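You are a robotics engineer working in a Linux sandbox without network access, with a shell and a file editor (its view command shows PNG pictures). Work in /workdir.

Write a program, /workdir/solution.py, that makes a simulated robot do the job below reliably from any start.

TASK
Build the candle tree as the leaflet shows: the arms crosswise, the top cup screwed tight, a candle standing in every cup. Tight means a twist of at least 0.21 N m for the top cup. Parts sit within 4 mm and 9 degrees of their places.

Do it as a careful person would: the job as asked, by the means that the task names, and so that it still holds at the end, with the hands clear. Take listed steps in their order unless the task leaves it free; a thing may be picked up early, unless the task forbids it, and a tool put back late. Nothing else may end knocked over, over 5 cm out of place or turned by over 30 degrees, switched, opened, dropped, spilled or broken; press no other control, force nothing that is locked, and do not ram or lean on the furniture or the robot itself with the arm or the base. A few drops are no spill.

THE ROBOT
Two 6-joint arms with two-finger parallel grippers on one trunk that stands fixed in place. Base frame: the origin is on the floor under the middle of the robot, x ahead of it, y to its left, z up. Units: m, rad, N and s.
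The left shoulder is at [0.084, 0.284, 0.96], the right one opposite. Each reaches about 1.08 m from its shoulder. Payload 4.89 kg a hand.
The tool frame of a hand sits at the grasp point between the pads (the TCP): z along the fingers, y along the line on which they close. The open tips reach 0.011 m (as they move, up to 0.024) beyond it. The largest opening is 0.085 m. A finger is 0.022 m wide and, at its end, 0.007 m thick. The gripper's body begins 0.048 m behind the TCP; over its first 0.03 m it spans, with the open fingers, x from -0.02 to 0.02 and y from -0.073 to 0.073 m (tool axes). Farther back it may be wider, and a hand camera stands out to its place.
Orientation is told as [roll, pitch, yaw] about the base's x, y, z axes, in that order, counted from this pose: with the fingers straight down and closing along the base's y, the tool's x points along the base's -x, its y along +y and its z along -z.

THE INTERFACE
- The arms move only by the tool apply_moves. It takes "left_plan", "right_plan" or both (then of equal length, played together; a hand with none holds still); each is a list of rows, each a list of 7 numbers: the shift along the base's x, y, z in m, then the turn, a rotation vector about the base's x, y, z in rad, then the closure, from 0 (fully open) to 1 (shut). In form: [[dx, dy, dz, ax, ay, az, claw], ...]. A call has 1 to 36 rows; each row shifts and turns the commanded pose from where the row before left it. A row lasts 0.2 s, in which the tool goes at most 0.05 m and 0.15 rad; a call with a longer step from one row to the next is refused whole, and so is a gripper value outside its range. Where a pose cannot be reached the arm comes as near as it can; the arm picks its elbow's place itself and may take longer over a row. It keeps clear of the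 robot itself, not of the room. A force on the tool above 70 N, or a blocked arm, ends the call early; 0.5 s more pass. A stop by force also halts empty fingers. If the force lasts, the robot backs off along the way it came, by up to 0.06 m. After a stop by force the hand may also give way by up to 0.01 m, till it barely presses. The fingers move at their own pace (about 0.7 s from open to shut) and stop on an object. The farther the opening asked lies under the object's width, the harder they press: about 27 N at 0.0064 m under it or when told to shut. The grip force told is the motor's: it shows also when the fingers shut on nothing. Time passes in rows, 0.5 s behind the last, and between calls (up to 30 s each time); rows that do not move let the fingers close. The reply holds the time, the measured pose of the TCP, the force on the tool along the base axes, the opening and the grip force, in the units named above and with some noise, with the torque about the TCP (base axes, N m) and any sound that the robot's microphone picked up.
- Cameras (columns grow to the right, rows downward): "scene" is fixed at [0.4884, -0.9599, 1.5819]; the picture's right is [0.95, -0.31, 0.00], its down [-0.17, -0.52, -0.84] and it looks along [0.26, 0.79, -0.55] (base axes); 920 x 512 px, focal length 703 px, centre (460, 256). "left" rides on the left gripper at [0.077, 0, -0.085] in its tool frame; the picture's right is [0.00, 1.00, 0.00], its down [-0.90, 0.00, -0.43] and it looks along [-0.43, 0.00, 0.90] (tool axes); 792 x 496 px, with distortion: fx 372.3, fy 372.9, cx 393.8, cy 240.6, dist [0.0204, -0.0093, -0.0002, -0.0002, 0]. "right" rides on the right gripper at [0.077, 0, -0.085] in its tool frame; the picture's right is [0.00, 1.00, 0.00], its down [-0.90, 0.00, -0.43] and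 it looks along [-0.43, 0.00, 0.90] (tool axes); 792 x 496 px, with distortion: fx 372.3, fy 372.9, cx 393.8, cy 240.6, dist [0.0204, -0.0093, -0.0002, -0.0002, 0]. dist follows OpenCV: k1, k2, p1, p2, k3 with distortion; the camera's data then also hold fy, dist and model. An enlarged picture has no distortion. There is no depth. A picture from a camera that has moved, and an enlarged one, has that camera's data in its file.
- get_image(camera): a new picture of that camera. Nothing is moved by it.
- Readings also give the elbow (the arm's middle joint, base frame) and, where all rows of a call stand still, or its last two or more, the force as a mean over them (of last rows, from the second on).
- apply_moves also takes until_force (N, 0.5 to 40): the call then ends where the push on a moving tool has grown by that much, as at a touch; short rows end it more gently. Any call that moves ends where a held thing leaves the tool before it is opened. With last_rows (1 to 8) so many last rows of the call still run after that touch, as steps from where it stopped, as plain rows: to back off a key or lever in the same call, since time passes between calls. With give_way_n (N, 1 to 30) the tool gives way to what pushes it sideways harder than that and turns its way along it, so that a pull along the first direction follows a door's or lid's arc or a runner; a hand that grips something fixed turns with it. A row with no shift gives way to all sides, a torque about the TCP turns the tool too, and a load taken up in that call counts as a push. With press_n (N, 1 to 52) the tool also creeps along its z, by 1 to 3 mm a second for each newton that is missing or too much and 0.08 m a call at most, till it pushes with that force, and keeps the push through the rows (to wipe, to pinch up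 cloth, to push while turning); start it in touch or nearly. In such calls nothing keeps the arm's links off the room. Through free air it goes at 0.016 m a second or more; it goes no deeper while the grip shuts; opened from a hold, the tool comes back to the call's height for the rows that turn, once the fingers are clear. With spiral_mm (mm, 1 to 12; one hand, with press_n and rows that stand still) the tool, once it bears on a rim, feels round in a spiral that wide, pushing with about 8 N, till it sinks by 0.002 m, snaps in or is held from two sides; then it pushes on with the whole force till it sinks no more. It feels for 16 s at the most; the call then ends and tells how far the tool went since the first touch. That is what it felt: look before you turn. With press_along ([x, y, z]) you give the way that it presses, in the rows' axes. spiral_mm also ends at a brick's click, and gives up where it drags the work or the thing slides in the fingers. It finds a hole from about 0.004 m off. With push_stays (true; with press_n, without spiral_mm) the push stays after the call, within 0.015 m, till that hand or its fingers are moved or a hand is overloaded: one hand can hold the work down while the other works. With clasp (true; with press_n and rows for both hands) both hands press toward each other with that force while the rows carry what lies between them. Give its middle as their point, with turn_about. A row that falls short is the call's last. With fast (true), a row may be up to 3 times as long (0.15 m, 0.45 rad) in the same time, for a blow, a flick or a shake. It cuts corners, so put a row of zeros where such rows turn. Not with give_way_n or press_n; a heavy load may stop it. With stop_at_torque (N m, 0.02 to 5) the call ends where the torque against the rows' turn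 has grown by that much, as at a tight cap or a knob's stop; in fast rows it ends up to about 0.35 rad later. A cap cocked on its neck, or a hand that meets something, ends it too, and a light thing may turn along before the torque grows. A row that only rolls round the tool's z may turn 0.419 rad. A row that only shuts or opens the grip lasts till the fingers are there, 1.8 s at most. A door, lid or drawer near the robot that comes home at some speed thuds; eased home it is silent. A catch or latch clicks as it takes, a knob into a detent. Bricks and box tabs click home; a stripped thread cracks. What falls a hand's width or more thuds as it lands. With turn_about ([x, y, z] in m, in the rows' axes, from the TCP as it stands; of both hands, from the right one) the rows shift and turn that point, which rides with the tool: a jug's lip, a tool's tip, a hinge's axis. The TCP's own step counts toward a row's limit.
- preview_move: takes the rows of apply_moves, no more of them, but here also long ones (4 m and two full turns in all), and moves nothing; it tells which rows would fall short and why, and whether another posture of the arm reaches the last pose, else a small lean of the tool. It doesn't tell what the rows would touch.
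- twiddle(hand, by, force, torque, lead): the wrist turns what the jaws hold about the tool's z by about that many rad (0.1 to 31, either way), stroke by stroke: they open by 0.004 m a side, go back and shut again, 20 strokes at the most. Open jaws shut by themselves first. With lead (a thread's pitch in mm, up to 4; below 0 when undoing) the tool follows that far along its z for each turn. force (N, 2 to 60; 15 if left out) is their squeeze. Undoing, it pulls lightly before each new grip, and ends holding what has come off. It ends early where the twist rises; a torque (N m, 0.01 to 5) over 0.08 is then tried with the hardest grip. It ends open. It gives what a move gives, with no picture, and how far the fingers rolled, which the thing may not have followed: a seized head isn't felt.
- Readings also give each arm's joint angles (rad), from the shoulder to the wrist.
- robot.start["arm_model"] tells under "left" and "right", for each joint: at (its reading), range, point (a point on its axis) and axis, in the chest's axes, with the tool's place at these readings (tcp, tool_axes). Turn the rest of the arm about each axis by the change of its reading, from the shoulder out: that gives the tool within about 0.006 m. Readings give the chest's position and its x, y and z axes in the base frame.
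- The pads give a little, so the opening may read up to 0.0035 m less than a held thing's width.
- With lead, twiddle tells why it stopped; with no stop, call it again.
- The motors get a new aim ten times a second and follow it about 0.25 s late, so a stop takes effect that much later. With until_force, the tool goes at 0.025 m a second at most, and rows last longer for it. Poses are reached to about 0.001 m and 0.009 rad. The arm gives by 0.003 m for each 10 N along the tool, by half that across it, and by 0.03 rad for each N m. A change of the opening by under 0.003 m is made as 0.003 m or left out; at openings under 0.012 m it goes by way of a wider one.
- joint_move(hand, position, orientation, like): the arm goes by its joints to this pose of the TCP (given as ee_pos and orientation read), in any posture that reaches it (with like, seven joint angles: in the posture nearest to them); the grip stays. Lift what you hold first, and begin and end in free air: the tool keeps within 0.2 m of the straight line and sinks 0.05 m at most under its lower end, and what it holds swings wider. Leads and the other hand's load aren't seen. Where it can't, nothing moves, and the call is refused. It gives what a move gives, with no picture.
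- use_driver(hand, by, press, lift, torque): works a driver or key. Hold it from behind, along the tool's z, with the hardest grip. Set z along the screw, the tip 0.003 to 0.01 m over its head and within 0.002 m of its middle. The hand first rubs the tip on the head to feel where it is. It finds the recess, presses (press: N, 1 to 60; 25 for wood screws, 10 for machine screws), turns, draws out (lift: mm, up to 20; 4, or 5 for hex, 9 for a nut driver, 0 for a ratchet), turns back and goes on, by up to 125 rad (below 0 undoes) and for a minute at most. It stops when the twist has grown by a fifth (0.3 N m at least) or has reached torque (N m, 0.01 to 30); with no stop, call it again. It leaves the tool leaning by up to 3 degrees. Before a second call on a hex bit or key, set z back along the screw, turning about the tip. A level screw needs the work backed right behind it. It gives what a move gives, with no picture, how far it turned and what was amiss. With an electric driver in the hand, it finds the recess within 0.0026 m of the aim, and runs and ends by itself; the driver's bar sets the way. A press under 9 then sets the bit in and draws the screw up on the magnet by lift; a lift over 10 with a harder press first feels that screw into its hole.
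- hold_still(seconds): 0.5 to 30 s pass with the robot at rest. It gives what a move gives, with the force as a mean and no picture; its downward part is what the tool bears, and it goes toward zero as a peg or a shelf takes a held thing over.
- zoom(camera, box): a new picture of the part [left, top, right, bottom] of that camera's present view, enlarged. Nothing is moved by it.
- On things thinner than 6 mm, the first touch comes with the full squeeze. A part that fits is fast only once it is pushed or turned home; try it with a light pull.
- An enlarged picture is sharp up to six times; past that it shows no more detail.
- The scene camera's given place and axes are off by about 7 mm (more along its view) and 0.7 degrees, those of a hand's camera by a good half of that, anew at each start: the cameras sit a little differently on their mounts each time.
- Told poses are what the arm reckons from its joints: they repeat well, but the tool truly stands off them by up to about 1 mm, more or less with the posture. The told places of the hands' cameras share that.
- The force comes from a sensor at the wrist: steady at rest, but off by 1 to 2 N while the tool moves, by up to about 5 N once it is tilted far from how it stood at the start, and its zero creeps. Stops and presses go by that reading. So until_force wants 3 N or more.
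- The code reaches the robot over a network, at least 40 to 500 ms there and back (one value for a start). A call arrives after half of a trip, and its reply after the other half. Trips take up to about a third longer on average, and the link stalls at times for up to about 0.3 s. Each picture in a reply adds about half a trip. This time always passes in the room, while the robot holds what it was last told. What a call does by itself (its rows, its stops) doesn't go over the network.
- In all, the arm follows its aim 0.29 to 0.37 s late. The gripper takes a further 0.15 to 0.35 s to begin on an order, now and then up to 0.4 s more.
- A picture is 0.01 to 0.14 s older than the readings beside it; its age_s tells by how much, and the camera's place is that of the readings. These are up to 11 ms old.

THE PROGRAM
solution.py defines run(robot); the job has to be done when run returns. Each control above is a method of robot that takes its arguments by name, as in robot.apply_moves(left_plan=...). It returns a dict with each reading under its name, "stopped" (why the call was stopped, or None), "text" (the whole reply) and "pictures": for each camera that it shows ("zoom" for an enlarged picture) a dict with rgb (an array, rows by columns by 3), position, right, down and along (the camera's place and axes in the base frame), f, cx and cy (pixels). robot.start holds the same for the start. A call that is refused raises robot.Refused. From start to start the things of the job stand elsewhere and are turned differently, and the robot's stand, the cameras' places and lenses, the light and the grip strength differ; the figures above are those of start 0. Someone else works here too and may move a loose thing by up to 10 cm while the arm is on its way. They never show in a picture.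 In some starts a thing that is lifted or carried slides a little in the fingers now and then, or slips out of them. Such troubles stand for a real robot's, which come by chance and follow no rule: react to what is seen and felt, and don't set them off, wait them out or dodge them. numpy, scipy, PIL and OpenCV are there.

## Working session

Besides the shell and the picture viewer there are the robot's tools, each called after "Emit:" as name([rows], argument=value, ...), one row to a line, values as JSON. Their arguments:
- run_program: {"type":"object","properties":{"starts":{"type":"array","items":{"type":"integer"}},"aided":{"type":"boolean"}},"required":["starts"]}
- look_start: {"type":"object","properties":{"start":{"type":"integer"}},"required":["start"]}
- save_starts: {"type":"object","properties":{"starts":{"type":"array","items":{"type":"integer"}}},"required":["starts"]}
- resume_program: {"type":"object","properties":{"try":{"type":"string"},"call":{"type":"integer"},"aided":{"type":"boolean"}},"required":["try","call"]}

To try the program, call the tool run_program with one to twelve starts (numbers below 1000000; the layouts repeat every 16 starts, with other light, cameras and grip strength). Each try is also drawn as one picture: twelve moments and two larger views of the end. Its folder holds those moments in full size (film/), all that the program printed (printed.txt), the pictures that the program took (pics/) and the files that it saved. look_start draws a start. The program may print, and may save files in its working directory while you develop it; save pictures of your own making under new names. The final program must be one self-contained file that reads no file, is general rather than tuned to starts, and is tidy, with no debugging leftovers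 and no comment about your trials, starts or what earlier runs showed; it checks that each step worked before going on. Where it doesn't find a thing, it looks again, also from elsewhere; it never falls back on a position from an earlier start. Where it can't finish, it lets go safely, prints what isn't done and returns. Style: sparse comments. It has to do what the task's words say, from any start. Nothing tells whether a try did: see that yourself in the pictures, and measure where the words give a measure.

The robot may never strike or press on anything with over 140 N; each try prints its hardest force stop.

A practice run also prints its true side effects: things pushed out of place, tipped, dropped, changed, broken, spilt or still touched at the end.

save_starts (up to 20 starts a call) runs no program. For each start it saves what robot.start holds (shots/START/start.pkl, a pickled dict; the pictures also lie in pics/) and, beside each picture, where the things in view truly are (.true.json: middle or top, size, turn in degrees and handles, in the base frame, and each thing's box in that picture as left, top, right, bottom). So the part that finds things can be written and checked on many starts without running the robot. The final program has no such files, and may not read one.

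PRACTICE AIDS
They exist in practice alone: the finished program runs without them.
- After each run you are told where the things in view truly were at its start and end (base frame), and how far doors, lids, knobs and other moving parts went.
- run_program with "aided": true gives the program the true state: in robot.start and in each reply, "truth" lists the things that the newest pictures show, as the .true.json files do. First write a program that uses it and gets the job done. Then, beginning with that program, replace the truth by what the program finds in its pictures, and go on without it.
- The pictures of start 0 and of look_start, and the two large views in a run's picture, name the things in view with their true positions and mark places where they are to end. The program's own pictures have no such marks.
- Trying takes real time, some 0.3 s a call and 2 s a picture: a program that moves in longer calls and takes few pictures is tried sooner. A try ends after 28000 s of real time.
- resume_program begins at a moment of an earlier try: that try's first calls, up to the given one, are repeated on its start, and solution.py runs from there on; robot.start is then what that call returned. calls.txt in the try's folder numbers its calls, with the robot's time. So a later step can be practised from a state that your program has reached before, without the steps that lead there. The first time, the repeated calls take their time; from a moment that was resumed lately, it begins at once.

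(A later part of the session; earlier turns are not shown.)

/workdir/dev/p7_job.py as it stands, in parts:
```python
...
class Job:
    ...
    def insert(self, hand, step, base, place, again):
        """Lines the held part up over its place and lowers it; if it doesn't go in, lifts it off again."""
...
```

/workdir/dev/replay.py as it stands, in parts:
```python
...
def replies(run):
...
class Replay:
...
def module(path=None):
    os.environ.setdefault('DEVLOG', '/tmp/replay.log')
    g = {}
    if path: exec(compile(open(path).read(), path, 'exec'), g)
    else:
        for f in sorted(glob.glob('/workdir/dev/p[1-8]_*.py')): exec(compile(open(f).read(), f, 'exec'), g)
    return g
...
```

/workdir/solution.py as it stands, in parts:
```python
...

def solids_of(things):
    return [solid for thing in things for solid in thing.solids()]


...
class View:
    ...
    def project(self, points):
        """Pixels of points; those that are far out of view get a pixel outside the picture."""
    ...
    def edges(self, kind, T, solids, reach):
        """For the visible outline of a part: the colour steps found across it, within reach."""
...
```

Emit:
run_program(starts=[32,38,45,46,40,48,49,50,51,52,55,60], aided=true)

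```text
start 32: the program ran to its end; ended at 1086 s after 410 calls; force stops 0; side effects: none; picture: runs/022_start32/film.png
truly, at the start (base frame, m): candle tree foot middle [0.77, 0.025, 0.822], turned 0.0 degrees; birch bead middle [0.996, 0.038, 0.754], turned -60.0 degrees; long arm middle [0.744, 0.399, 0.753], turned -84.0 degrees; birch bead middle [1.03, 0.48, 0.754], turned -18.0 degrees; medium arm middle [0.933, 0.533, 0.753], turned -119.0 degrees; birch bead middle [0.846, 0.332, 0.754], turned -171.0 degrees; short arm middle [0.937, 0.237, 0.753], turned 30.0 degrees; beeswax candle middle [0.852, -0.136, 0.788], turned -90.0 degrees; beeswax candle middle [0.852, -0.192, 0.788], turned -90.0 degrees; beeswax candle middle [0.852, -0.248, 0.788], turned -90.0 degrees; beeswax candle middle [0.852, -0.304, 0.788], turned -90.0 degrees; beeswax candle middle [0.908, -0.164, 0.788], turned -90.0 degrees; beeswax candle middle [0.908, -0.22, 0.788], turned -90.0 degrees; beeswax candle middle [0.908, -0.276, 0.788], turned -90.0 degrees; top cup middle [0.895, -0.028, 0.757], turned -79.0 degrees
truly, at the end (base frame, m): candle tree foot middle [0.77, 0.025, 0.822], turned 0.0 degrees; birch bead middle [0.77, 0.025, 0.786], turned -54.0 degrees; long arm middle [0.77, 0.025, 0.813], turned 178.0 degrees; birch bead middle [0.77, 0.025, 0.866], turned -84.0 degrees; medium arm middle [0.77, 0.025, 0.853], turned -93.0 degrees; birch bead middle [0.77, 0.025, 0.826], turned 171.0 degrees; short arm middle [0.77, 0.025, 0.893], turned -4.0 degrees; beeswax candle middle [0.884, 0.022, 0.854], turned -103.0 degrees; beeswax candle middle [0.655, 0.029, 0.854], turned -92.0 degrees; beeswax candle middle [0.829, 0.021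, 0.934], turned -29.0 degrees; beeswax candle middle [0.71, 0.029, 0.934], turned -64.0 degrees; beeswax candle middle [0.766, -0.062, 0.894], turned -108.0 degrees; beeswax candle middle [0.774, 0.113, 0.894], turned -33.0 degrees; beeswax candle middle [0.77, 0.025, 0.954], turned -63.0 degrees; top cup middle [0.77, 0.025, 0.909], turned 85.0 degrees
Trouble: the long arm slipped out of the left hand
Trouble: the long arm is not where it was
The candle tree is built.

start 38: the program ran to its end; ended at 967 s after 367 calls; force stops 0; side effects: none; picture: runs/022_start38/film.png
truly, at the start (base frame, m): candle tree foot middle [0.843, 0.033, 0.822], turned -169.0 degrees; birch bead middle [0.986, 0.295, 0.754], turned -153.0 degrees; long arm middle [0.679, 0.362, 0.753], turned -102.0 degrees; birch bead middle [0.954, 0.193, 0.754], turned 68.0 degrees; medium arm middle [0.851, 0.243, 0.753], turned -113.0 degrees; birch bead middle [0.679, 0.158, 0.754], turned 105.0 degrees; short arm middle [0.859, 0.469, 0.753], turned -35.0 degrees; beeswax candle middle [0.802, -0.186, 0.788], turned -90.0 degrees; beeswax candle middle [0.802, -0.242, 0.788], turned -90.0 degrees; beeswax candle middle [0.802, -0.298, 0.788], turned -90.0 degrees; beeswax candle middle [0.802, -0.354, 0.788], turned -90.0 degrees; beeswax candle middle [0.858, -0.214, 0.788], turned -90.0 degrees; beeswax candle middle [0.858, -0.27, 0.788], turned -90.0 degrees; beeswax candle middle [0.858, -0.326, 0.788], turned -90.0 degrees; top cup middle [0.955, -0.268, 0.757], turned 25.0 degrees
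truly, at the end (base frame, m): candle tree foot middle [0.842, 0.035, 0.822], turned -170.0 degrees; birch bead middle [0.842, 0.035, 0.866], turned -167.0 degrees; long arm middle [0.841, 0.035, 0.813], turned 98.0 degrees; birch bead middle [0.842, 0.034, 0.786], turned 49.0 degrees; medium arm middle [0.842, 0.035, 0.853], turned 6.0 degrees; birch bead middle [0.842, 0.035, 0.826], turned 83.0 degrees; short arm middle [0.842, 0.035, 0.893], turned -85.0 degrees; beeswax candle middle [0.857, -0.079, 0.854], turned -158.0 degrees; beeswax candle middle [0.826, 0.149, 0.854], turned -82.0 degrees; beeswax candle middle [0.847, -0.025, 0.934], turned -40.0 degrees; beeswax candle middle [0.841, 0.035, 0.954], turned -69.0 degrees; beeswax candle middle [0.929, 0.045, 0.894], turned -54.0 degrees; beeswax candle middle [0.754, 0.025, 0.894], turned -99.0 degrees; beeswax candle middle [0.836, 0.095, 0.934], turned -77.0 degrees; top cup middle [0.842, 0.035, 0.909], turned -139.0 degrees
The candle tree is built.

start 45: the program ran to its end; ended at 922 s after 368 calls; force stops 0; side effects: none; picture: runs/022_start45/film.png
truly, at the start (base frame, m): candle tree foot middle [0.647, -0.142, 0.822], turned -135.0 degrees; birch bead middle [0.854, 0.089, 0.754], turned 117.0 degrees; long arm middle [0.712, 0.142, 0.753], turned -106.0 degrees; birch bead middle [0.714, 0.392, 0.754], turned 119.0 degrees; medium arm middle [0.939, 0.213, 0.753], turned 100.0 degrees; birch bead middle [0.738, 0.329, 0.754], turned -130.0 degrees; short arm middle [0.875, 0.411, 0.753], turned 0.0 degrees; beeswax candle middle [0.802, -0.236, 0.788], turned -90.0 degrees; beeswax candle middle [0.802, -0.292, 0.788], turned -90.0 degrees; beeswax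 candle middle [0.802, -0.348, 0.788], turned -90.0 degrees; beeswax candle middle [0.802, -0.404, 0.788], turned -90.0 degrees; beeswax candle middle [0.858, -0.264, 0.788], turned -90.0 degrees; beeswax candle middle [0.858, -0.32, 0.788], turned -90.0 degrees; beeswax candle middle [0.858, -0.376, 0.788], turned -90.0 degrees; top cup middle [0.708, -0.332, 0.757], turned 131.0 degrees
truly, at the end (base frame, m): candle tree foot middle [0.645, -0.14, 0.822], turned -136.0 degrees; birch bead middle [0.645, -0.141, 0.786], turned 110.0 degrees; long arm middle [0.645, -0.14, 0.813], turned -138.0 degrees; birch bead middle [0.645, -0.14, 0.826], turned 75.0 degrees; medium arm middle [0.645, -0.14, 0.853], turned 130.0 degrees; birch bead middle [0.645, -0.14, 0.866], turned -165.0 degrees; short arm middle [0.645, -0.14, 0.893], turned 39.0 degrees; beeswax candle middle [0.73, -0.063, 0.854], turned -108.0 degrees; beeswax candle middle [0.559, -0.217, 0.854], turned -48.0 degrees; beeswax candle middle [0.588, -0.073, 0.894], turned -35.0 degrees; beeswax candle middle [0.598, -0.178, 0.934], turned -67.0 degrees; beeswax candle middle [0.703, -0.207, 0.894], turned -110.0 degrees; beeswax candle middle [0.691, -0.103, 0.934], turned -52.0 degrees; beeswax candle middle [0.645, -0.14, 0.954], turned -80.0 degrees; top cup middle [0.645, -0.14, 0.909], turned 2.0 degrees
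Trouble: the long arm is not where it was
The candle tree is built.

start 46: the program ran to its end; ended at 1055 s after 389 calls; force stops 0; side effects: none; picture: runs/022_start46/film.png
truly, at the start (base frame, m): candle tree foot middle [0.716, 0.101, 0.822], turned 30.0 degrees; birch bead middle [0.89, 0.19, 0.754], turned 4.0 degrees; long arm middle [0.624, 0.341, 0.753], turned 84.0 degrees; birch bead middle [0.717, 0.361, 0.754], turned 143.0 degrees; medium arm middle [0.717, 0.514, 0.753], turned 101.0 degrees; birch bead middle [0.862, 0.473, 0.754], turned 114.0 degrees; short arm middle [0.871, 0.071, 0.753], turned -60.0 degrees; beeswax candle middle [0.802, -0.136, 0.788], turned -90.0 degrees; beeswax candle middle [0.802, -0.192, 0.788], turned -90.0 degrees; beeswax candle middle [0.802, -0.248, 0.788], turned -90.0 degrees; beeswax candle middle [0.802, -0.304, 0.788], turned -90.0 degrees; beeswax candle middle [0.858, -0.164, 0.788], turned -90.0 degrees; beeswax candle middle [0.858, -0.22, 0.788], turned -90.0 degrees; beeswax candle middle [0.858, -0.276, 0.788], turned -90.0 degrees; top cup middle [0.769, -0.03, 0.757], turned -5.0 degrees
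truly, at the end (base frame, m): candle tree foot middle [0.689, 0.033, 0.822], turned 29.0 degrees; birch bead middle [0.689, 0.033, 0.786], turned -17.0 degrees; long arm middle [0.689, 0.034, 0.813], turned 26.0 degrees; birch bead middle [0.689, 0.034, 0.826], turned 123.0 degrees; medium arm middle [0.689, 0.033, 0.853], turned -65.0 degrees; birch bead middle [0.688, 0.033, 0.866], turned 89.0 degrees; short arm middle [0.689, 0.033, 0.893], turned 24.0 degrees; beeswax candle middle [0.793, 0.084, 0.854], turned -64.0 degrees; beeswax candle middle [0.586, -0.017, 0.854], turned -96.0 degrees; beeswax candle middle [0.652, 0.113, 0.894], turned -80.0 degrees; beeswax candle middle [0.634, 0.009, 0.934], turned -67.0 degrees; beeswax candle middle [0.725, -0.047, 0.894], turned -96.0 degrees; beeswax candle middle [0.744, 0.057, 0.934], turned -96.0 degrees; beeswax candle middle [0.689, 0.033, 0.954], turned -65.0 degrees; top cup middle [0.689, 0.033, 0.909], turned -13.0 degrees
Trouble: the foot has moved
The candle tree is built.

start 40: the program ran to its end; ended at 900 s after 355 calls; force stops 0; side effects: none; picture: runs/022_start40/film.png
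truly, at the start (base frame, m): candle tree foot middle [0.866, -0.029, 0.822], turned -26.0 degrees; birch bead middle [0.956, 0.175, 0.754], turned -138.0 degrees; long arm middle [0.67, 0.227, 0.753], turned 86.0 degrees; birch bead middle [0.937, 0.38, 0.754], turned -77.0 degrees; medium arm middle [0.708, 0.495, 0.753], turned -117.0 degrees; birch bead middle [0.867, 0.183, 0.754], turned 163.0 degrees; short arm middle [0.853, 0.375, 0.753], turned -95.0 degrees; beeswax candle middle [0.802, -0.136, 0.788], turned -90.0 degrees; beeswax candle middle [0.802, -0.192, 0.788], turned -90.0 degrees; beeswax candle middle [0.802, -0.248, 0.788], turned -90.0 degrees; beeswax candle middle [0.802, -0.304, 0.788], turned -90.0 degrees; beeswax candle middle [0.858, -0.164, 0.788], turned -90.0 degrees; beeswax candle middle [0.858, -0.22, 0.788], turned -90.0 degrees; beeswax candle middle [0.858, -0.276, 0.788], turned -90.0 degrees; top cup middle [0.649, -0.023, 0.757], turned 23.0 degrees
truly, at the end (base frame, m): candle tree foot middle [0.813, -0.007, 0.822], turned -26.0 degrees; birch bead middle [0.813, -0.008, 0.826], turned -168.0 degrees; long arm middle [0.813, -0.007, 0.813], turned 62.0 degrees; birch bead middle [0.812, -0.007, 0.866], turned -101.0 degrees; medium arm middle [0.812, -0.007, 0.853], turned 151.0 degrees; birch bead middle [0.812, -0.007, 0.786], turned 140.0 degrees; short arm middle [0.813, -0.007, 0.893], turned -120.0 degrees; beeswax candle middle [0.866, 0.095, 0.854], turned -28.0 degrees; beeswax candle middle [0.759, -0.109, 0.854], turned -88.0 degrees; beeswax candle middle [0.843, 0.044, 0.934], turned -30.0 degrees; beeswax candle middle [0.812, -0.008, 0.954], turned -73.0 degrees; beeswax candle middle [0.889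, -0.05, 0.894], turned -116.0 degrees; beeswax candle middle [0.735, 0.035, 0.894], turned -89.0 degrees; beeswax candle middle [0.783, -0.059, 0.934], turned -65.0 degrees; top cup middle [0.813, -0.007, 0.909], turned -120.0 degrees
The candle tree is built.

start 48: the program ran to its end; ended at 1201 s after 490 calls; force stops 0; side effects: none; picture: runs/022_start48/film.png
truly, at the start (base frame, m): candle tree foot middle [0.77, 0.025, 0.822], turned 0.0 degrees; birch bead middle [0.996, 0.038, 0.754], turned -60.0 degrees; long arm middle [0.744, 0.399, 0.753], turned -84.0 degrees; birch bead middle [1.03, 0.48, 0.754], turned -18.0 degrees; medium arm middle [0.933, 0.533, 0.753], turned -119.0 degrees; birch bead middle [0.846, 0.332, 0.754], turned -171.0 degrees; short arm middle [0.937, 0.237, 0.753], turned 30.0 degrees; beeswax candle middle [0.852, -0.136, 0.788], turned -90.0 degrees; beeswax candle middle [0.852, -0.192, 0.788], turned -90.0 degrees; beeswax candle middle [0.852, -0.248, 0.788], turned -90.0 degrees; beeswax candle middle [0.852, -0.304, 0.788], turned -90.0 degrees; beeswax candle middle [0.908, -0.164, 0.788], turned -90.0 degrees; beeswax candle middle [0.908, -0.22, 0.788], turned -90.0 degrees; beeswax candle middle [0.908, -0.276, 0.788], turned -90.0 degrees; top cup middle [0.895, -0.028, 0.757], turned -79.0 degrees
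truly, at the end (base frame, m): candle tree foot middle [0.768, 0.025, 0.822], turned 0.0 degrees; birch bead middle [0.768, 0.025, 0.786], turned -51.0 degrees; long arm middle [0.768, 0.025, 0.813], turned 178.0 degrees; birch bead middle [0.768, 0.025, 0.866], turned -55.0 degrees; medium arm middle [0.768, 0.025, 0.853], turned -93.0 degrees; birch bead middle [0.768, 0.025, 0.826], turned 171.0 degrees; short arm middle [0.768, 0.025, 0.893], turned -4.0 degrees; beeswax candle middle [0.763, -0.063, 0.894], turned -123.0 degrees; beeswax candle middle [0.883, 0.022, 0.854], turned -31.0 degrees; beeswax candle middle [0.828, 0.021, 0.934], turned -34.0 degrees; beeswax candle middle [0.708, 0.029, 0.934], turned -64.0 degrees; beeswax candle middle [0.653, 0.027, 0.854], turned -106.0 degrees; beeswax candle middle [0.772, 0.112, 0.894], turned -32.0 degrees; beeswax candle middle [0.767, 0.025, 0.954], turned -63.0 degrees; top cup middle [0.768, 0.025, 0.909], turned 89.0 degrees
Trouble: the short arm is not where it was
Trouble: the long arm is not where it was
Trouble: the long arm is not where it was
Trouble: the long arm is not where it was
The candle tree is built.

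start 49: the program ran to its end; ended at 980 s after 366 calls; force stops 0; side effects: none; picture: runs/022_start49/film.png
truly, at the start (base frame, m): candle tree foot middle [0.854, 0.148, 0.822], turned 157.0 degrees; birch bead middle [0.906, 0.344, 0.754], turned 42.0 degrees; long arm middle [0.686, 0.484, 0.753], turned -102.0 degrees; birch bead middle [0.708, 0.16, 0.754], turned -164.0 degrees; medium arm middle [0.818, 0.457, 0.753], turned -72.0 degrees; birch bead middle [0.664, 0.265, 0.754], turned 150.0 degrees; short arm middle [0.95, 0.531, 0.753], turned 43.0 degrees; beeswax candle middle [0.802, -0.086, 0.788], turned -90.0 degrees; beeswax candle middle [0.802, -0.142, 0.788], turned -90.0 degrees; beeswax candle middle [0.802, -0.198, 0.788], turned -90.0 degrees; beeswax candle middle [0.802, -0.254, 0.788], turned -90.0 degrees; beeswax candle middle [0.858, -0.114, 0.788], turned -90.0 degrees; beeswax candle middle [0.858, -0.17, 0.788], turned -90.0 degrees; beeswax candle middle [0.858, -0.226, 0.788], turned -90.0 degrees; top cup middle [0.704, -0.084, 0.757], turned -102.0 degrees
truly, at the end (base frame, m): candle tree foot middle [0.853, 0.148, 0.822], turned 155.0 degrees; birch bead middle [0.852, 0.148, 0.826], turned 40.0 degrees; long arm middle [0.853, 0.148, 0.813], turned -117.0 degrees; birch bead middle [0.853, 0.147, 0.786], turned -155.0 degrees; medium arm middle [0.852, 0.148, 0.853], turned -27.0 degrees; birch bead middle [0.853, 0.147, 0.866], turned 130.0 degrees; short arm middle [0.853, 0.148, 0.893], turned 62.0 degrees; beeswax candle middle [0.905, 0.25, 0.854], turned -27.0 degrees; beeswax candle middle [0.931, 0.108, 0.894], turned -72.0 degrees; beeswax candle middle [0.881, 0.201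, 0.934], turned -73.0 degrees; beeswax candle middle [0.853, 0.148, 0.954], turned -72.0 degrees; beeswax candle middle [0.801, 0.045, 0.854], turned -87.0 degrees; beeswax candle middle [0.774, 0.187, 0.894], turned -43.0 degrees; beeswax candle middle [0.825, 0.094, 0.934], turned -58.0 degrees; top cup middle [0.853, 0.148, 0.909], turned 148.0 degrees
Trouble: the long arm is not where it was
The candle tree is built.

start 50: the program ran to its end; ended at 998 s after 393 calls; force stops 0; side effects: none; picture: runs/022_start50/film.png
truly, at the start (base frame, m): candle tree foot middle [0.897, 0.088, 0.822], turned -61.0 degrees; birch bead middle [0.79, 0.425, 0.754], turned -118.0 degrees; long arm middle [0.654, 0.391, 0.753], turned 97.0 degrees; birch bead middle [0.745, 0.291, 0.754], turned -121.0 degrees; medium arm middle [0.716, 0.143, 0.753], turned 62.0 degrees; birch bead middle [0.958, 0.212, 0.754], turned -4.0 degrees; short arm middle [0.96, 0.545, 0.753], turned 139.0 degrees; beeswax candle middle [0.802, -0.086, 0.788], turned -90.0 degrees; beeswax candle middle [0.802, -0.142, 0.788], turned -90.0 degrees; beeswax candle middle [0.802, -0.198, 0.788], turned -90.0 degrees; beeswax candle middle [0.802, -0.254, 0.788], turned -90.0 degrees; beeswax candle middle [0.858, -0.114, 0.788], turned -90.0 degrees; beeswax candle middle [0.858, -0.17, 0.788], turned -90.0 degrees; beeswax candle middle [0.858, -0.226, 0.788], turned -90.0 degrees; top cup middle [0.944, -0.095, 0.757], turned 86.0 degrees
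truly, at the end (base frame, m): candle tree foot middle [0.87, 0.113, 0.822], turned -62.0 degrees; birch bead middle [0.871, 0.113, 0.866], turned -155.0 degrees; long arm middle [0.871, 0.113, 0.813], turned -63.0 degrees; birch bead middle [0.871, 0.113, 0.826], turned -140.0 degrees; medium arm middle [0.87, 0.113, 0.853], turned 26.0 degrees; birch bead middle [0.871, 0.113, 0.786], turned -18.0 degrees; short arm middle [0.87, 0.114, 0.893], turned 114.0 degrees; beeswax candle middle [0.818, 0.216, 0.854], turned -76.0 degrees; beeswax candle middle [0.949, 0.151, 0.894], turned -63.0 degrees; beeswax candle middle [0.895, 0.058, 0.934], turned -80.0 degrees; beeswax candle middle [0.87, 0.114, 0.954], turned -64.0 degrees; beeswax candle middle [0.923, 0.011, 0.854], turned -18.0 degrees; beeswax candle middle [0.791, 0.074, 0.894], turned -109.0 degrees; beeswax candle middle [0.845, 0.168, 0.934], turned -66.0 degrees; top cup middle [0.87, 0.113, 0.909], turned 1.0 degrees
Trouble: the medium arm slipped out of the left hand
The candle tree is built.

start 51: the program ran to its end; ended at 1001 s after 378 calls; force stops 0; side effects: none; picture: runs/022_start51/film.png
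truly, at the start (base frame, m): candle tree foot middle [0.792, 0.063, 0.822], turned 72.0 degrees; birch bead middle [1.004, 0.548, 0.754], turned 158.0 degrees; long arm middle [0.897, 0.216, 0.753], turned -174.0 degrees; birch bead middle [1.046, 0.312, 0.754], turned -139.0 degrees; medium arm middle [0.673, 0.346, 0.753], turned 81.0 degrees; birch bead middle [0.982, 0.318, 0.754], turned -120.0 degrees; short arm middle [0.812, 0.327, 0.753], turned -4.0 degrees; beeswax candle middle [0.802, -0.136, 0.788], turned -90.0 degrees; beeswax candle middle [0.802, -0.192, 0.788], turned -90.0 degrees; beeswax candle middle [0.802, -0.248, 0.788], turned -90.0 degrees; beeswax candle middle [0.802, -0.304, 0.788], turned -90.0 degrees; beeswax candle middle [0.858, -0.164, 0.788], turned -90.0 degrees; beeswax candle middle [0.858, -0.22, 0.788], turned -90.0 degrees; beeswax candle middle [0.858, -0.276, 0.788], turned -90.0 degrees; top cup middle [0.66, -0.137, 0.757], turned -42.0 degrees
truly, at the end (base frame, m): candle tree foot middle [0.793, 0.064, 0.822], turned 72.0 degrees; birch bead middle [0.793, 0.064, 0.866], turned 123.0 degrees; long arm middle [0.793, 0.064, 0.813], turned -109.0 degrees; birch bead middle [0.793, 0.064, 0.826], turned -135.0 degrees; medium arm middle [0.793, 0.064, 0.853], turned -20.0 degrees; birch bead middle [0.792, 0.064, 0.786], turned -162.0 degrees; short arm middle [0.793, 0.064, 0.893], turned 68.0 degrees; beeswax candle middle [0.83, 0.173, 0.854], turned -14.0 degrees; beeswax candle middle [0.755, -0.044, 0.854], turned -79.0 degrees; beeswax candle middle [0.815, 0.119, 0.934], turned -52.0 degrees; beeswax candle middle [0.793, 0.064, 0.954], turned -66.0 degrees; beeswax candle middle [0.875, 0.034, 0.894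], turned -80.0 degrees; beeswax candle middle [0.71, 0.095, 0.894], turned -95.0 degrees; beeswax candle middle [0.77, 0.008, 0.934], turned -67.0 degrees; top cup middle [0.793, 0.064, 0.909], turned -158.0 degrees
Trouble: the short arm slipped out of the left hand
Trouble: the top cup is not where it was
The candle tree is built.

start 52: the program ran to its end; ended at 850 s after 342 calls; force stops 0; side effects: none; picture: runs/022_start52/film.png
truly, at the start (base frame, m): candle tree foot middle [0.784, 0.156, 0.822], turned 13.0 degrees; birch bead middle [0.899, 0.194, 0.754], turned -142.0 degrees; long arm middle [0.646, 0.244, 0.753], turned 99.0 degrees; birch bead middle [0.927, 0.122, 0.754], turned -115.0 degrees; medium arm middle [0.798, 0.389, 0.753], turned -74.0 degrees; birch bead middle [1.002, 0.487, 0.754], turned 2.0 degrees; short arm middle [0.942, 0.356, 0.753], turned 13.0 degrees; beeswax candle middle [0.802, -0.136, 0.788], turned -90.0 degrees; beeswax candle middle [0.802, -0.192, 0.788], turned -90.0 degrees; beeswax candle middle [0.802, -0.248, 0.788], turned -90.0 degrees; beeswax candle middle [0.802, -0.304, 0.788], turned -90.0 degrees; beeswax candle middle [0.858, -0.164, 0.788], turned -90.0 degrees; beeswax candle middle [0.858, -0.22, 0.788], turned -90.0 degrees; beeswax candle middle [0.858, -0.276, 0.788], turned -90.0 degrees; top cup middle [0.667, -0.185, 0.757], turned -42.0 degrees
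truly, at the end (base frame, m): candle tree foot middle [0.783, 0.155, 0.822], turned 14.0 degrees; birch bead middle [0.784, 0.156, 0.786], turned -129.0 degrees; long arm middle [0.783, 0.155, 0.813], turned 12.0 degrees; birch bead middle [0.783, 0.155, 0.826], turned -135.0 degrees; medium arm middle [0.784, 0.156, 0.853], turned -81.0 degrees; birch bead middle [0.783, 0.155, 0.866], turned -31.0 degrees; short arm middle [0.783, 0.155, 0.893], turned 6.0 degrees; beeswax candle middle [0.896, 0.178, 0.854], turned -63.0 degrees; beeswax candle middle [0.671, 0.132, 0.854], turned -93.0 degrees; beeswax candle middle [0.843, 0.162, 0.934], turned -69.0 degrees; beeswax candle middle [0.783, 0.155, 0.954], turned -52.0 degrees; beeswax candle middle [0.798, 0.068, 0.894], turned -110.0 degrees; beeswax candle middle [0.77, 0.242, 0.894], turned -36.0 degrees; beeswax candle middle [0.723, 0.148, 0.934], turned -54.0 degrees; top cup middle [0.783, 0.155, 0.909], turned -171.0 degrees
The candle tree is built.

start 55: the program ran to its end; ended at 937 s after 360 calls; force stops 0; side effects: none; picture: runs/022_start55/film.png
truly, at the start (base frame, m): candle tree foot middle [0.888, 0.131, 0.822], turned -98.0 degrees; birch bead middle [0.99, 0.228, 0.754], turned -177.0 degrees; long arm middle [0.685, 0.409, 0.753], turned -109.0 degrees; birch bead middle [0.91, 0.458, 0.754], turned -46.0 degrees; medium arm middle [0.795, 0.49, 0.753], turned 84.0 degrees; birch bead middle [0.994, 0.024, 0.754], turned 149.0 degrees; short arm middle [0.904, 0.334, 0.753], turned 138.0 degrees; beeswax candle middle [0.852, -0.086, 0.788], turned -90.0 degrees; beeswax candle middle [0.852, -0.142, 0.788], turned -90.0 degrees; beeswax candle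 middle [0.852, -0.198, 0.788], turned -90.0 degrees; beeswax candle middle [0.852, -0.254, 0.788], turned -90.0 degrees; beeswax candle middle [0.908, -0.114, 0.788], turned -90.0 degrees; beeswax candle middle [0.908, -0.17, 0.788], turned -90.0 degrees; beeswax candle middle [0.908, -0.226, 0.788], turned -90.0 degrees; top cup middle [0.791, 0.006, 0.757], turned -105.0 degrees
truly, at the end (base frame, m): candle tree foot middle [0.886, 0.158, 0.822], turned -100.0 degrees; birch bead middle [0.886, 0.157, 0.786], turned -174.0 degrees; long arm middle [0.886, 0.158, 0.813], turned 74.0 degrees; birch bead middle [0.886, 0.158, 0.826], turned -84.0 degrees; medium arm middle [0.886, 0.158, 0.853], turned -16.0 degrees; birch bead middle [0.886, 0.158, 0.866], turned 127.0 degrees; short arm middle [0.886, 0.158, 0.893], turned -105.0 degrees; beeswax candle middle [0.854, 0.047, 0.854], turned -31.0 degrees; beeswax candle middle [0.971, 0.134, 0.894], turned -76.0 degrees; beeswax candle middle [0.901, 0.216, 0.934], turned -60.0 degrees; beeswax candle middle [0.886, 0.158, 0.954], turned -58.0 degrees; beeswax candle middle [0.918, 0.269, 0.854], turned -122.0 degrees; beeswax candle middle [0.802, 0.181, 0.894], turned -46.0 degrees; beeswax candle middle [0.871, 0.1, 0.934], turned -60.0 degrees; top cup middle [0.886, 0.158, 0.909], turned 115.0 degrees
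The candle tree is built.

start 60: the program ran to its end; ended at 619 s after 256 calls; force stops 0; side effects: none; picture: runs/022_start60/film.png
truly, at the start (base frame, m): candle tree foot middle [0.896, 0.02, 0.822], turned -22.0 degrees; birch bead middle [0.943, 0.184, 0.754], turned -54.0 degrees; long arm middle [0.878, 0.506, 0.753], turned -16.0 degrees; birch bead middle [0.724, 0.207, 0.754], turned -81.0 degrees; medium arm middle [0.71, 0.376, 0.753], turned 4.0 degrees; birch bead middle [0.777, 0.063, 0.754], turned -170.0 degrees; short arm middle [0.89, 0.304, 0.753], turned 78.0 degrees; beeswax candle middle [0.802, -0.136, 0.788], turned -90.0 degrees; beeswax candle middle [0.802, -0.192, 0.788], turned -90.0 degrees; beeswax candle middle [0.802, -0.248, 0.788], turned -90.0 degrees; beeswax candle middle [0.802, -0.304, 0.788], turned -90.0 degrees; beeswax candle middle [0.858, -0.164, 0.788], turned -90.0 degrees; beeswax candle middle [0.858, -0.22, 0.788], turned -90.0 degrees; beeswax candle middle [0.858, -0.276, 0.788], turned -90.0 degrees; top cup middle [0.95, -0.237, 0.757], turned -138.0 degrees
truly, at the end (base frame, m): candle tree foot middle [0.844, 0.145, 0.822], turned -21.0 degrees; birch bead middle [0.845, 0.144, 0.866], turned 18.0 degrees; long arm middle [0.844, 0.144, 0.813], turned 70.0 degrees; birch bead middle [0.845, 0.144, 0.826], turned -86.0 degrees; medium arm middle [0.845, 0.145, 0.853], turned -21.0 degrees; birch bead middle [0.845, 0.144, 0.786], turned -159.0 degrees; short arm middle [0.89, 0.304, 0.753], turned 78.0 degrees; beeswax candle middle [0.802, -0.136, 0.788], turned -90.0 degrees; beeswax candle middle [0.802, -0.192, 0.788], turned -90.0 degrees; beeswax candle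 middle [0.802, -0.248, 0.788], turned -90.0 degrees; beeswax candle middle [0.802, -0.304, 0.788], turned -90.0 degrees; beeswax candle middle [0.858, -0.164, 0.788], turned -90.0 degrees; beeswax candle middle [0.858, -0.22, 0.788], turned -90.0 degrees; beeswax candle middle [0.858, -0.276, 0.788], turned -90.0 degrees; top cup middle [0.95, -0.237, 0.757], turned -138.0 degrees
Trouble: the short arm is not where it was
Trouble: the short arm is not where it was
Trouble: the short arm is not where it was
Trouble: the short arm is not where it was
Trouble: the short arm is not where it was
Not done: short arm on the foot
Not done: top cup on the foot
Not done: candle on the long arm
Not done: candle on the long arm
Not done: candle on the medium arm
Not done: candle on the medium arm
Not done: candle on the short arm
Not done: candle on the short arm
Not done: candle on the top cup
Not done: screwing the top cup tight
The candle tree is not finished.
```

```bash
cd /workdir; grep -v "^      " runs/022_start60/log.txt | grep -n -A60 "^take short arm" | cut -c1-250 | head -60; echo ======; grep -v "^      " runs/022_start48/log.txt | grep -B4 -A3 TROUBLE | cut -c1-250
```

```text
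73:take short arm left 0.049 tilt 0 0.048 0.028 [0.891 0.303 0.739] 
74-  loose short arm 0.71 [ 0.278  1.135 -0.012] 0.0 [err [ 0.9  0.6 -0.6] yaw -0.1 lean 0.1 true 0]
75-  loose short arm 0.0 [0. 0. 0.] 0.0 [err [ 0.9  0.6 -0.6] yaw -0.1 lean 0.1 true 0]
76-TROUBLE the short arm is not where it was
77-  tree [('foot', 0.79, [-0.2, -0.5, -0.4], 0.0), ('bead', 0.75, [-0.1, -0.2, 0.0], -0.0), ('long arm', 0.75, [-0.1, -0.0, 0.1], 0.0), ('bead', 0.72, [0.2, 0.1, -0.2], 0.0), ('medium arm', 0.75, [-0.1, 0.1, 0.3], -0.1), ('bead', 0.79, [0.1, 0.0, 0.
78-  stock [('short arm', 0.73), ('candle', 0.76), ('candle', 0.76), ('candle', 0.77), ('candle', 0.76), ('candle', 0.74), ('candle', 0.77), ('candle', 0.76), ('top cup', 0.72)]
79-things [('leaflet', [1.003, -0.027, 0.74], -90, 0), ('short arm', [0.89, 0.304, 0.739], 78, 0), ('candle', [0.858, -0.166, 0.746], 0, 0), ('candle', [0.802, -0.138, 0.746], 0, 0), ('candle', [0.858, -0.278, 0.746], 0, 0), ('candle', [0.802, -0.306
80:take short arm left 0.049 tilt 0 0.048 0.028 [0.89  0.304 0.739] 
81-  loose short arm 0.73 [ 0.428  1.225 -0.045] -0.1 [err [ 0.8  0.8 -0.6] yaw -0.1 lean 0.1 true 0]
82-  loose short arm 0.0 [0. 0. 0.] 0.0 [err [ 0.8  0.8 -0.6] yaw -0.1 lean 0.1 true 0]
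83-TROUBLE the short arm is not where it was
84-  tree [('foot', 0.73, [-0.1, -0.2, 0.2], 0.0), ('bead', 0.64, [-0.1, 0.1, 0.1], -0.0), ('long arm', 0.7, [0.0, 0.0, 0.0], 0.2), ('bead', 0.69, [0.1, 0.2, -0.1], 0.0), ('medium arm', 0.75, [-0.1, 0.1, -0.0], 0.0), ('bead', 0.68, [0.0, -0.3, 0.1], 
85-  stock [('short arm', 0.71), ('candle', 0.76), ('candle', 0.74), ('candle', 0.72), ('candle', 0.78), ('candle', 0.76), ('candle', 0.75), ('candle', 0.75), ('top cup', 0.74)]
86-things [('leaflet', [1.003, -0.027, 0.74], -90, 0), ('short arm', [0.89, 0.303, 0.739], 78, 0), ('candle', [0.859, -0.166, 0.746], 0, 0), ('candle', [0.802, -0.138, 0.746], 0, 0), ('candle', [0.859, -0.278, 0.746], 0, 0), ('candle', [0.803, -0.306
87:take short arm left 0.049 tilt 0 0.048 0.028 [0.89  0.303 0.739] 
88-  loose short arm 0.73 [ 0.703  1.322 -0.016] -0.2 [err [ 0.8  0.8 -0.5] yaw -0.1 lean 0.1 true 0]
89-  loose short arm 0.0 [0. 0. 0.] 0.0 [err [ 0.8  0.8 -0.5] yaw -0.1 lean 0.1 true 0]
90-TROUBLE the short arm is not where it was
91-  tree [('foot', 0.75, [0.3, 0.6, -0.5], 0.0), ('bead', 0.72, [0.1, 0.1, -0.1], -0.0), ('long arm', 0.78, [-0.1, -0.1, 0.1], -0.1), ('bead', 0.72, [0.0, -0.2, -0.1], -0.0), ('medium arm', 0.77, [0.2, -0.0, 0.1], -0.0), ('bead', 0.78, [-0.0, 0.3, -
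92-  stock [('short arm', 0.73), ('candle', 0.79), ('candle', 0.78), ('candle', 0.79), ('candle', 0.77), ('candle', 0.77), ('candle', 0.79), ('candle', 0.77), ('top cup', 0.73)]
93-things [('leaflet', [1.003, -0.027, 0.74], -90, 0), ('short arm', [0.891, 0.304, 0.739], 78, 0), ('candle', [0.858, -0.165, 0.745], 0, 0), ('candle', [0.802, -0.137, 0.745], 0, 0), ('candle', [0.858, -0.278, 0.746], 0, 0), ('candle', [0.802, -0.30
94:take short arm left 0.049 tilt 0 0.048 0.028 [0.891 0.304 0.739] 
95-  loose short arm 0.73 [ 0.291  0.961 -0.025] -0.1 [err [ 0.8  0.8 -0.7] yaw -0.1 lean 0.1 true 0]
96-  loose short arm 0.0 [0. 0. 0.] 0.0 [err [ 0.8  0.8 -0.7] yaw -0.1 lean 0.1 true 0]
97-TROUBLE the short arm is not where it was
98-  tree [('foot', 0.79, [-0.1, -0.6, -0.0], -0.0), ('bead', 0.75, [-0.0, -0.1, 0.0], 0.0), ('long arm', 0.75, [0.0, 0.1, 0.0], 0.0), ('bead', 0.71, [0.0, 0.1, 0.1], -0.0), ('medium arm', 0.76, [-0.0, 0.0, 0.1], -0.0), ('bead', 0.8, [0.1, -0.0, 0.2]
99-  stock [('short arm', 0.74), ('candle', 0.78), ('candle', 0.77), ('candle', 0.76), ('candle', 0.76), ('candle', 0.74), ('candle', 0.75), ('candle', 0.76), ('top cup', 0.74)]
100-things [('leaflet', [1.003, -0.027, 0.74], -90, 0), ('short arm', [0.891, 0.304, 0.739], 78, 0), ('candle', [0.858, -0.166, 0.746], 0, 0), ('candle', [0.802, -0.138, 0.745], 0, 0), ('candle', [0.858, -0.278, 0.746], 0, 0), ('candle', [0.802, -0.3
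101:take short arm left 0.049 tilt 0 0.048 0.028 [0.891 0.304 0.739] 
102-  loose short arm 0.72 [0.294 1.172 0.056] 0.0 [err [ 0.8  0.7 -0.8] yaw -0.1 lean 0.1 true 0]
103-  loose short arm 0.0 [0. 0. 0.] 0.0 [err [ 0.8  0.7 -0.8] yaw -0.1 lean 0.1 true 0]
104-TROUBLE the short arm is not where it was
======
  tree [('foot', 0.72, [-0.0, 0.1, 0.1], 0.0), ('bead', 0.5, [-0.0, -0.0, 0.0], 0.0), ('long arm', 0.69, [-0.1, 0.1, -0.0], -0.1), ('bead', 0.57, [-0.0, -0.0, 0.0], 0.0), ('medium arm', 0.79, [0.0, 0.0, -0.1], 0.0), ('bead', 0.7, [0.2, -0.0, 0.3], -0
  placed 0.7 [err [-0.1 -0.4  0.5] lean 0.1 true 0]
take short arm left 0.05 tilt 0 0.048 0.028 [0.936 0.236 0.74 ] 
  loose short arm 0.32 [-0.299  1.186 -0.001] -0.5 [err [-45.1 -28.1   0.9] yaw -0.9 lean 0.0 true 0]
TROUBLE the short arm is not where it was
  tree [('foot', 0.79, [-0.0, -0.4, -0.5], -0.0), ('bead', 0.66, [-0.1, -0.1, -0.0], -0.0), ('long arm', 0.77, [-0.1, -0.1, 0.1], 0.1), ('bead', 0.6, [0.1, 0.2, -0.1], 0.0), ('medium arm', 0.77, [-0.1, 0.1, 0.2], 0.1), ('bead', 0.73, [0.2, 0.2, -0.0]
  stock [('short arm', 0.31), ('candle', 0.78), ('candle', 0.77), ('candle', 0.77), ('candle', 0.77), ('candle', 0.77), ('candle', 0.77), ('candle', 0.79), ('top cup', 0.74)]
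find short arm [(0.72, array([0.981, 0.264, 0.746]), 0)] rest [(0.55, array([0.981, 0.266, 0.761]), 180, True), (0.53, array([0.976, 0.273, 0.755]), 90, True)]
--
  loose candle 0.74 [-0.206  0.124 -0.036] -0.0 [err [-0.9 -1.3  0.3] lean 0.0 true 0]
  loose candle 0.73 [0.6   0.673 0.043] 0.0 [err [-0.3 -0.7  0.3] lean 0.0 true 0]
  held candle 0.7 [-0.244 -0.465 -0.316] [ 0.038 -0.058 -0.067] [err [ 0.1 -0.2  0.4] lean 0.4 true 0]
  tree [('foot', 0.38, [-0.5, -0.4, -0.0], 0.0), ('long arm', 0.36, [-0.0, -0.1, -0.0], -0.1), ('medium arm', 0.76, [0.3, 0.1, 0.0], 0.3), ('short arm', 0.79, [0.1, -0.1, -0.1], 0.1), ('top cup', 0.65, [-0.0, 0.1, 0.0], -0.0)]
TROUBLE the long arm is not where it was
  held candle 0.73 [-0.269 -0.032  0.186] [ 0.036 -0.061 -0.047] [err [ 0.1 -0.6  0.5] lean 0.3 true 0]
  lower 0.4 [-0.233  0.366]
  loose candle 0.76 [-0.895  0.371 -0.068] 0.0 [err [ 0.1 -0.6 -0. ] lean 0.0 true 0]
--
  loose candle 0.73 [ 0.028  0.322 -0.042] -0.0 [err [-0.8 -1.4  0.3] lean 0.0 true 0]
  loose candle 0.74 [0.467 0.618 0.1  ] 0.0 [err [-0.3 -0.8  0.4] lean 0.0 true 0]
  held candle 0.71 [ 0.122 -0.983 -0.193] [ 0.102  0.025 -0.198] [err [-0.4 -0.3  0.4] lean 0.3 true 0]
  tree [('foot', 0.44, [-0.3, 0.4, 0.0], -0.0), ('long arm', 0.4, [0.0, 0.1, 0.0], -1.3), ('medium arm', 0.77, [-0.1, 0.2, 0.1], 0.2), ('short arm', 0.79, [0.2, -0.2, -0.0], 0.1), ('top cup', 0.67, [-0.1, -0.0, 0.0], 0.0)]
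TROUBLE the long arm is not where it was
  held candle 0.74 [-0.549 -0.074  0.128] [ 0.007 -0.149 -0.017] [err [-0.4 -0.1  0.6] lean 0.3 true 0]
  lower 0.4 [ 0.423 -0.602]
  loose candle 0.72 [-0.509 -0.214 -0.101] 0.0 [err [-0.5 -0.2 -0.1] lean 0.0 true 0]
--
  loose candle 0.71 [ 0.154  0.236 -0.051] -0.0 [err [-0.8 -1.6  0.1] lean 0.0 true 0]
  loose candle 0.71 [ 0.903 -0.773  0.037] -0.0 [err [ 0.1 -2.3  0.1] lean 0.0 true 0]
  held candle 0.7 [ 0.808 -0.476 -0.175] [-0.047  0.082  0.07 ] [err [ 0.5 -0.8  0.1] lean 0.3 true 0]
  tree [('foot', 0.46, [-0.1, -0.0, -0.1], -0.0), ('long arm', 0.41, [0.0, 0.0, 0.0], -0.8), ('medium arm', 0.54, [-0.0, -0.6, -0.3], -0.1), ('short arm', 0.78, [0.4, -0.1, 0.1], 0.1), ('top cup', 0.69, [-0.2, 0.5, 0.1], -0.0)]
TROUBLE the long arm is not where it was
  held candle 0.74 [ 0.017 -0.042 -0.166] [ 0.021  0.002 -0.028] [err [ 0.9 -0.3  0.3] lean 0.4 true 0]
  lower 0.1 [0.614 0.077]
  loose candle 0.76 [-0.072 -0.246 -0.103] 0.0 [err [-0.1 -1.2 -0.1] lean 0.0 true 0]
```

```bash
cd /workdir && grep -A10 -m1 "^take short arm" runs/022_start60/log.txt | cut -c1-200; echo; grep -B8 "TROUBLE the long" runs/022_start48/log.txt | grep -E "get_image|apply" | cut -c1-200; ls runs/022_start60/pics | head -5; cat dev/replay.py
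```

```text
take short arm left 0.049 tilt 0 0.048 0.028 [0.891 0.303 0.739] 
      #144 t=363.3 l apply n=1  p=[0.844 0.145 0.939] F=[ 0.3 -0.2  0.2] M=[0.04 0.05 0.  ] gap=0.0479 
      #145 t=369.1 l apply n=24  p=[0.89  0.304 0.815] F=[-0.1 -0.2  0.4] M=[0.02 0.   0.03] gap=0.0479 
      #146 get_image left wall 481 cpu 52
      settled by [ 0.471 -0.423 -0.085]
  loose short arm 0.71 [ 0.278  1.135 -0.012] 0.0 [err [ 0.9  0.6 -0.6] yaw -0.1 lean 0.1 true 0]
      #147 t=372.9 l apply n=12 {'until_force': 6} p=[0.89  0.305 0.764] F=[-0.2  0.6  0.8] M=[-0.09 -0.01 -0.01] gap=0.0479 
      #148 get_image left wall 484 cpu 52
      settled by [ 0.374 -0.206 -0.07 ]
  loose short arm 0.0 [0. 0. 0.] 0.0 [err [ 0.9  0.6 -0.6] yaw -0.1 lean 0.1 true 0]
      #149 t=374.6 l apply n=1  p=[0.89  0.305 0.764] F=[-0.6  0.2  0.8] M=[-0.04 -0.06 -0.01] gap=0.0479 

      #246 t=709.9 r apply n=4  p=[ 0.852 -0.138  0.816] F=[0.5 0.4 0.3] M=[-0.03  0.08 -0.03] gap=0.04 
      #247 t=711.6 r apply n=1  p=[ 0.852 -0.138  0.816] F=[0.5 0.3 0. ] M=[ 0.    0.09 -0.02] gap=0.02 
      #248 t=713.4 r apply n=5  p=[ 0.851 -0.138  0.851] F=[ 0.3  0.3 -0.9] M=[ 0.01  0.02 -0.02] gap=0.02 
      #249 t=720.1 r apply n=26  p=[0.865 0.052 0.913] F=[ 0.3 -0.1 -0.3] M=[ 0.06  0.03 -0.02] gap=0.0196 
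      #250 get_image right wall 877 cpu 46
      #283 t=782.9 r apply n=4  p=[ 0.907 -0.165  0.816] F=[ 0.2  0.  -0.1] M=[ 0.04  0.01 -0.02] gap=0.0405 
      #284 t=784.6 r apply n=1  p=[ 0.907 -0.165  0.816] F=[-0.2  0.  -0.2] M=[ 0.06 -0.04 -0.03] gap=0.02 
      #285 t=786.5 r apply n=5  p=[ 0.907 -0.165  0.852] F=[ 0.4 -0.3 -0.9] M=[ 0.09  0.04 -0.04] gap=0.02 
      #286 t=792.5 r apply n=24  p=[0.866 0.051 0.913] F=[ 0.4 -0.1 -0.4] M=[0.05 0.05 0.01] gap=0.02 
      #287 get_image right wall 936 cpu 48
      #319 t=855.7 r apply n=1  p=[ 0.85  -0.193  0.816] F=[-0.2 -0.2  1. ] M=[ 0.08  0.   -0.01] gap=0.02 
      #320 t=857.5 r apply n=5  p=[ 0.85  -0.193  0.851] F=[-0.2 -0.2 -0.2] M=[ 0.07 -0.01 -0.03] gap=0.02 
      #321 t=865.0 r apply n=30  p=[0.863 0.051 0.912] F=[ 0.5 -0.9  0. ] M=[0.16 0.06 0.  ] gap=0.02 
      #322 get_image right wall 993 cpu 51
000_left.json
000_left.png
000_right.json
000_right.png
000_scene.json
import glob, json, os, pickle, sys, resource, time
import numpy as np, cv2
class End(BaseException): pass
def replies(run):
    f = open(f'{run}/replies.pkl', 'rb'); out = []
    while True:
        try: out.append(pickle.load(f))
        except EOFError: break
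    files = iter([p for p in sorted(glob.glob(f'{run}/pics/*.png'), key=lambda p: int(os.path.basename(p).split('_')[0])) if not os.path.basename(p).startswith('000')])
    for i, r in enumerate(out):
        for k, p in r['pictures'].items():
            p['path'] = f'{run}/pics/000_{k}.png' if i == 0 else next(files)
            assert p['path'].endswith(k + '.png'), (i, k, p['path'])
    return out
def filled(r):
    return {**r, 'pictures': {k: {**p, 'rgb': cv2.imread(p['path'])[..., ::-1].copy()} for k, p in r['pictures'].items()}}
class Replay:
    class Refused(Exception): pass
    def __init__(s, run, stop=10 ** 9):
        s.all, s.n, s.stop = replies(run), 0, stop
        s.names = [l.split()[-1] for l in open(f'{run}/calls.txt') if l[0].isdigit()]
        s.start = filled(s.all[0])
    def __getattr__(s, control):
        def call(**o):
            s.n += 1
            if s.n >= min(len(s.all), s.stop + 1) or s.names[s.n - 1] != control: raise End(s.n, control)
            return filled(s.all[s.n])
        return call
def module(path=None):
    os.environ.setdefault('DEVLOG', '/tmp/replay.log')
    g = {}
    if path: exec(compile(open(path).read(), path, 'exec'), g)
    else:
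        for f in sorted(glob.glob('/workdir/dev/p[1-8]_*.py')): exec(compile(open(f).read(), f, 'exec'), g)
    return g
def peak(): return resource.getrusage(resource.RUSAGE_SELF).ru_maxrss // 1024
if __name__ == '__main__':
    run = sys.argv[1]
    g = module(f'{run}/solution.py' if 'old' in sys.argv else None)
    print('imports', peak())
    try: g['run'](Replay(run, int(sys.argv[2])))
    except End as e: print('end', e)
    print('peak MB', peak(), 'cpu', time.process_time())
```

```bash
cd /workdir && python - <<'EOF'
import sys; sys.path.insert(0,'dev')
from replay import *
a=replies('runs/022_start60'); b=replies('runs/022_start48')
ims=[cv2.imread(r[i]['pictures'][h]['path']) for r,i,h in ((a,146,'left'),(a,148,'left'),(b,250,'right'),(b,322,'right'))]
cv2.imwrite('/tmp/v.png', np.vstack([np.hstack(ims[:2]),np.hstack(ims[2:])]))
EOF
```

```text
(no output)
```

View /tmp/v.png

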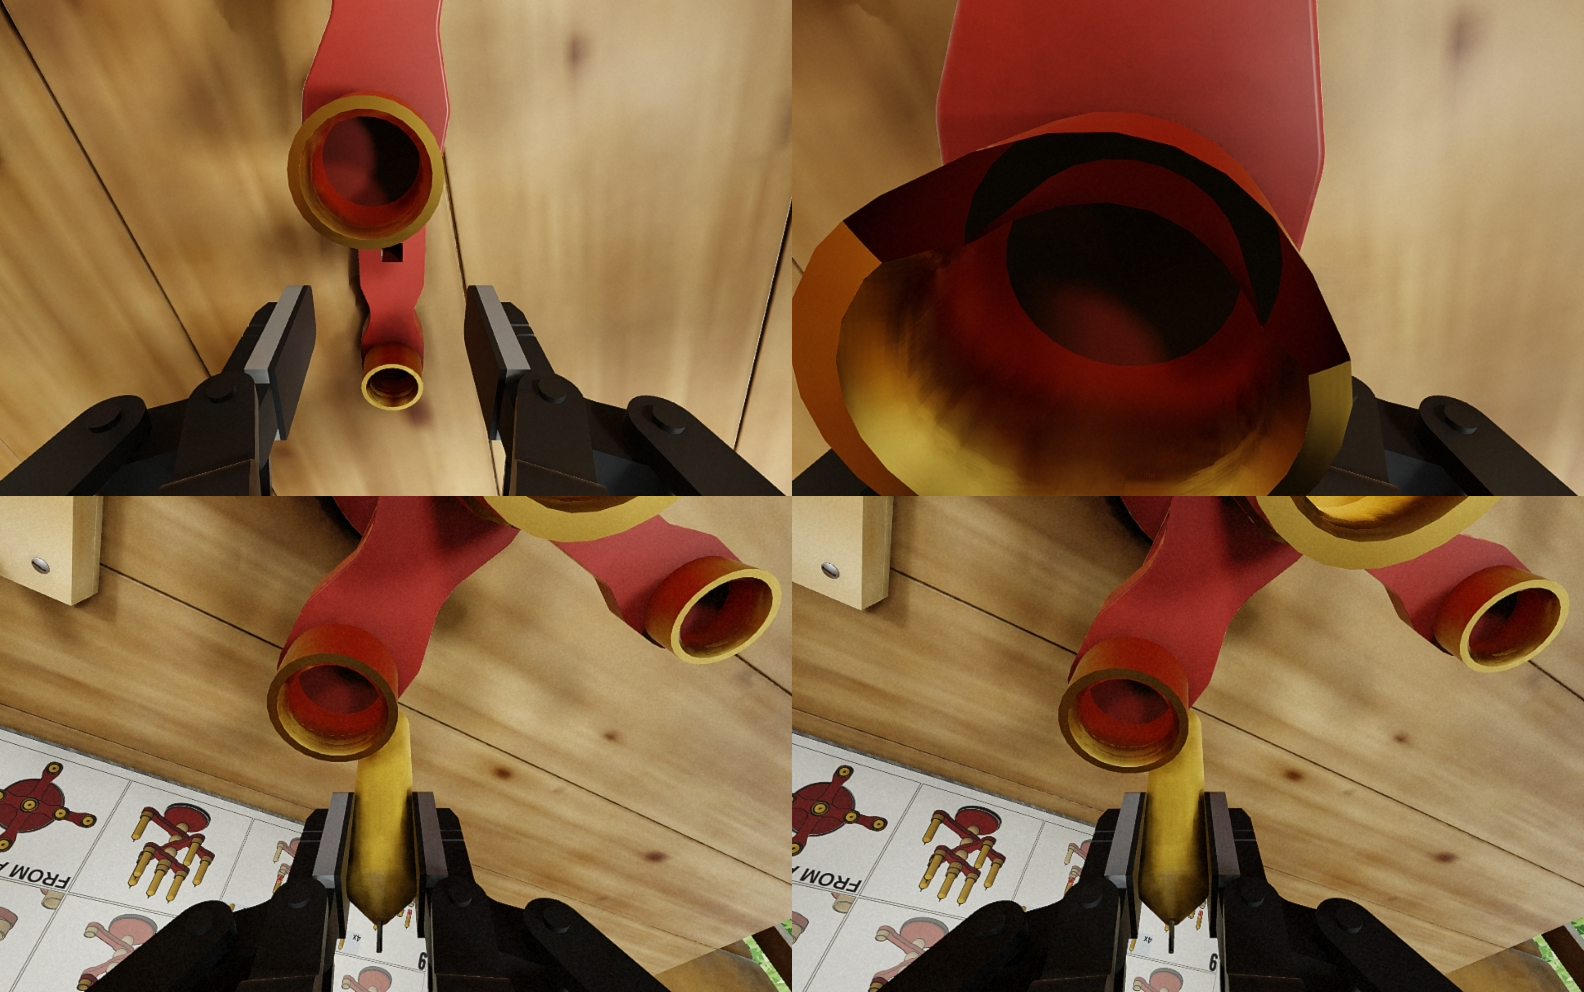

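```bash
cd /workdir && cat > /tmp/t11.py <<'EOF'
import sys; sys.path.insert(0,'/workdir/dev')
from replay import *
run, stop, kind = sys.argv[1], int(sys.argv[2]), sys.argv[3]
g = module(f'{run}/solution.py')
keep = {}
fit0 = g['fit']
def fit(views, parts, *a, **k):
    r = fit0(views, parts, *a, **k)
    if any(p.owner.kind == 'foot' for p in parts): keep['last'] = views, parts, a, [(p.owner.kind, p.owner.T, p.owner) for p in parts]
    return r
g['fit'] = fit
try: g['run'](Replay(run, stop))
except End as e: print('end', e)
views, parts, a, poses = keep['last']
v = views[-1]; im = v.rgb[..., ::-1].copy()
for k, T, thing in poses:
    f = v.edges(k, T, g['solids_of'](set(a[1]) - {thing}) + v.load, 0.0006)
    if f:
        pts, _, pixel, off, st = f
        w = (st * np.exp(-0.5 * off ** 2 / np.hypot(0.6 * pixel, 0.0002)[:, None] ** 2)).sum(1)
        print(k, len(pts), (w / (w + 0.15)).mean())
        for p, q in zip(v.project(pts), w / (w + 0.15)): cv2.circle(im, p.astype(int).tolist(), 2, (0, 255, 0) if q > 0.5 else (255, 0, 0), -1)
cv2.imwrite('/tmp/v.png', cv2.resize(im, None, fx=1.5, fy=1.5))
EOF
python /tmp/t11.py runs/022_start48 250 'long arm'
```

```text
Trouble: the short arm is not where it was
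Trouble: the long arm is not where it was
end (251, 'apply_moves')
foot 12 0.6968491967292992
long arm 15 0.6189251915930416
medium arm 107 0.8359263505868854
short arm 109 0.8602762860795516
top cup 29 0.8712310331744569
```

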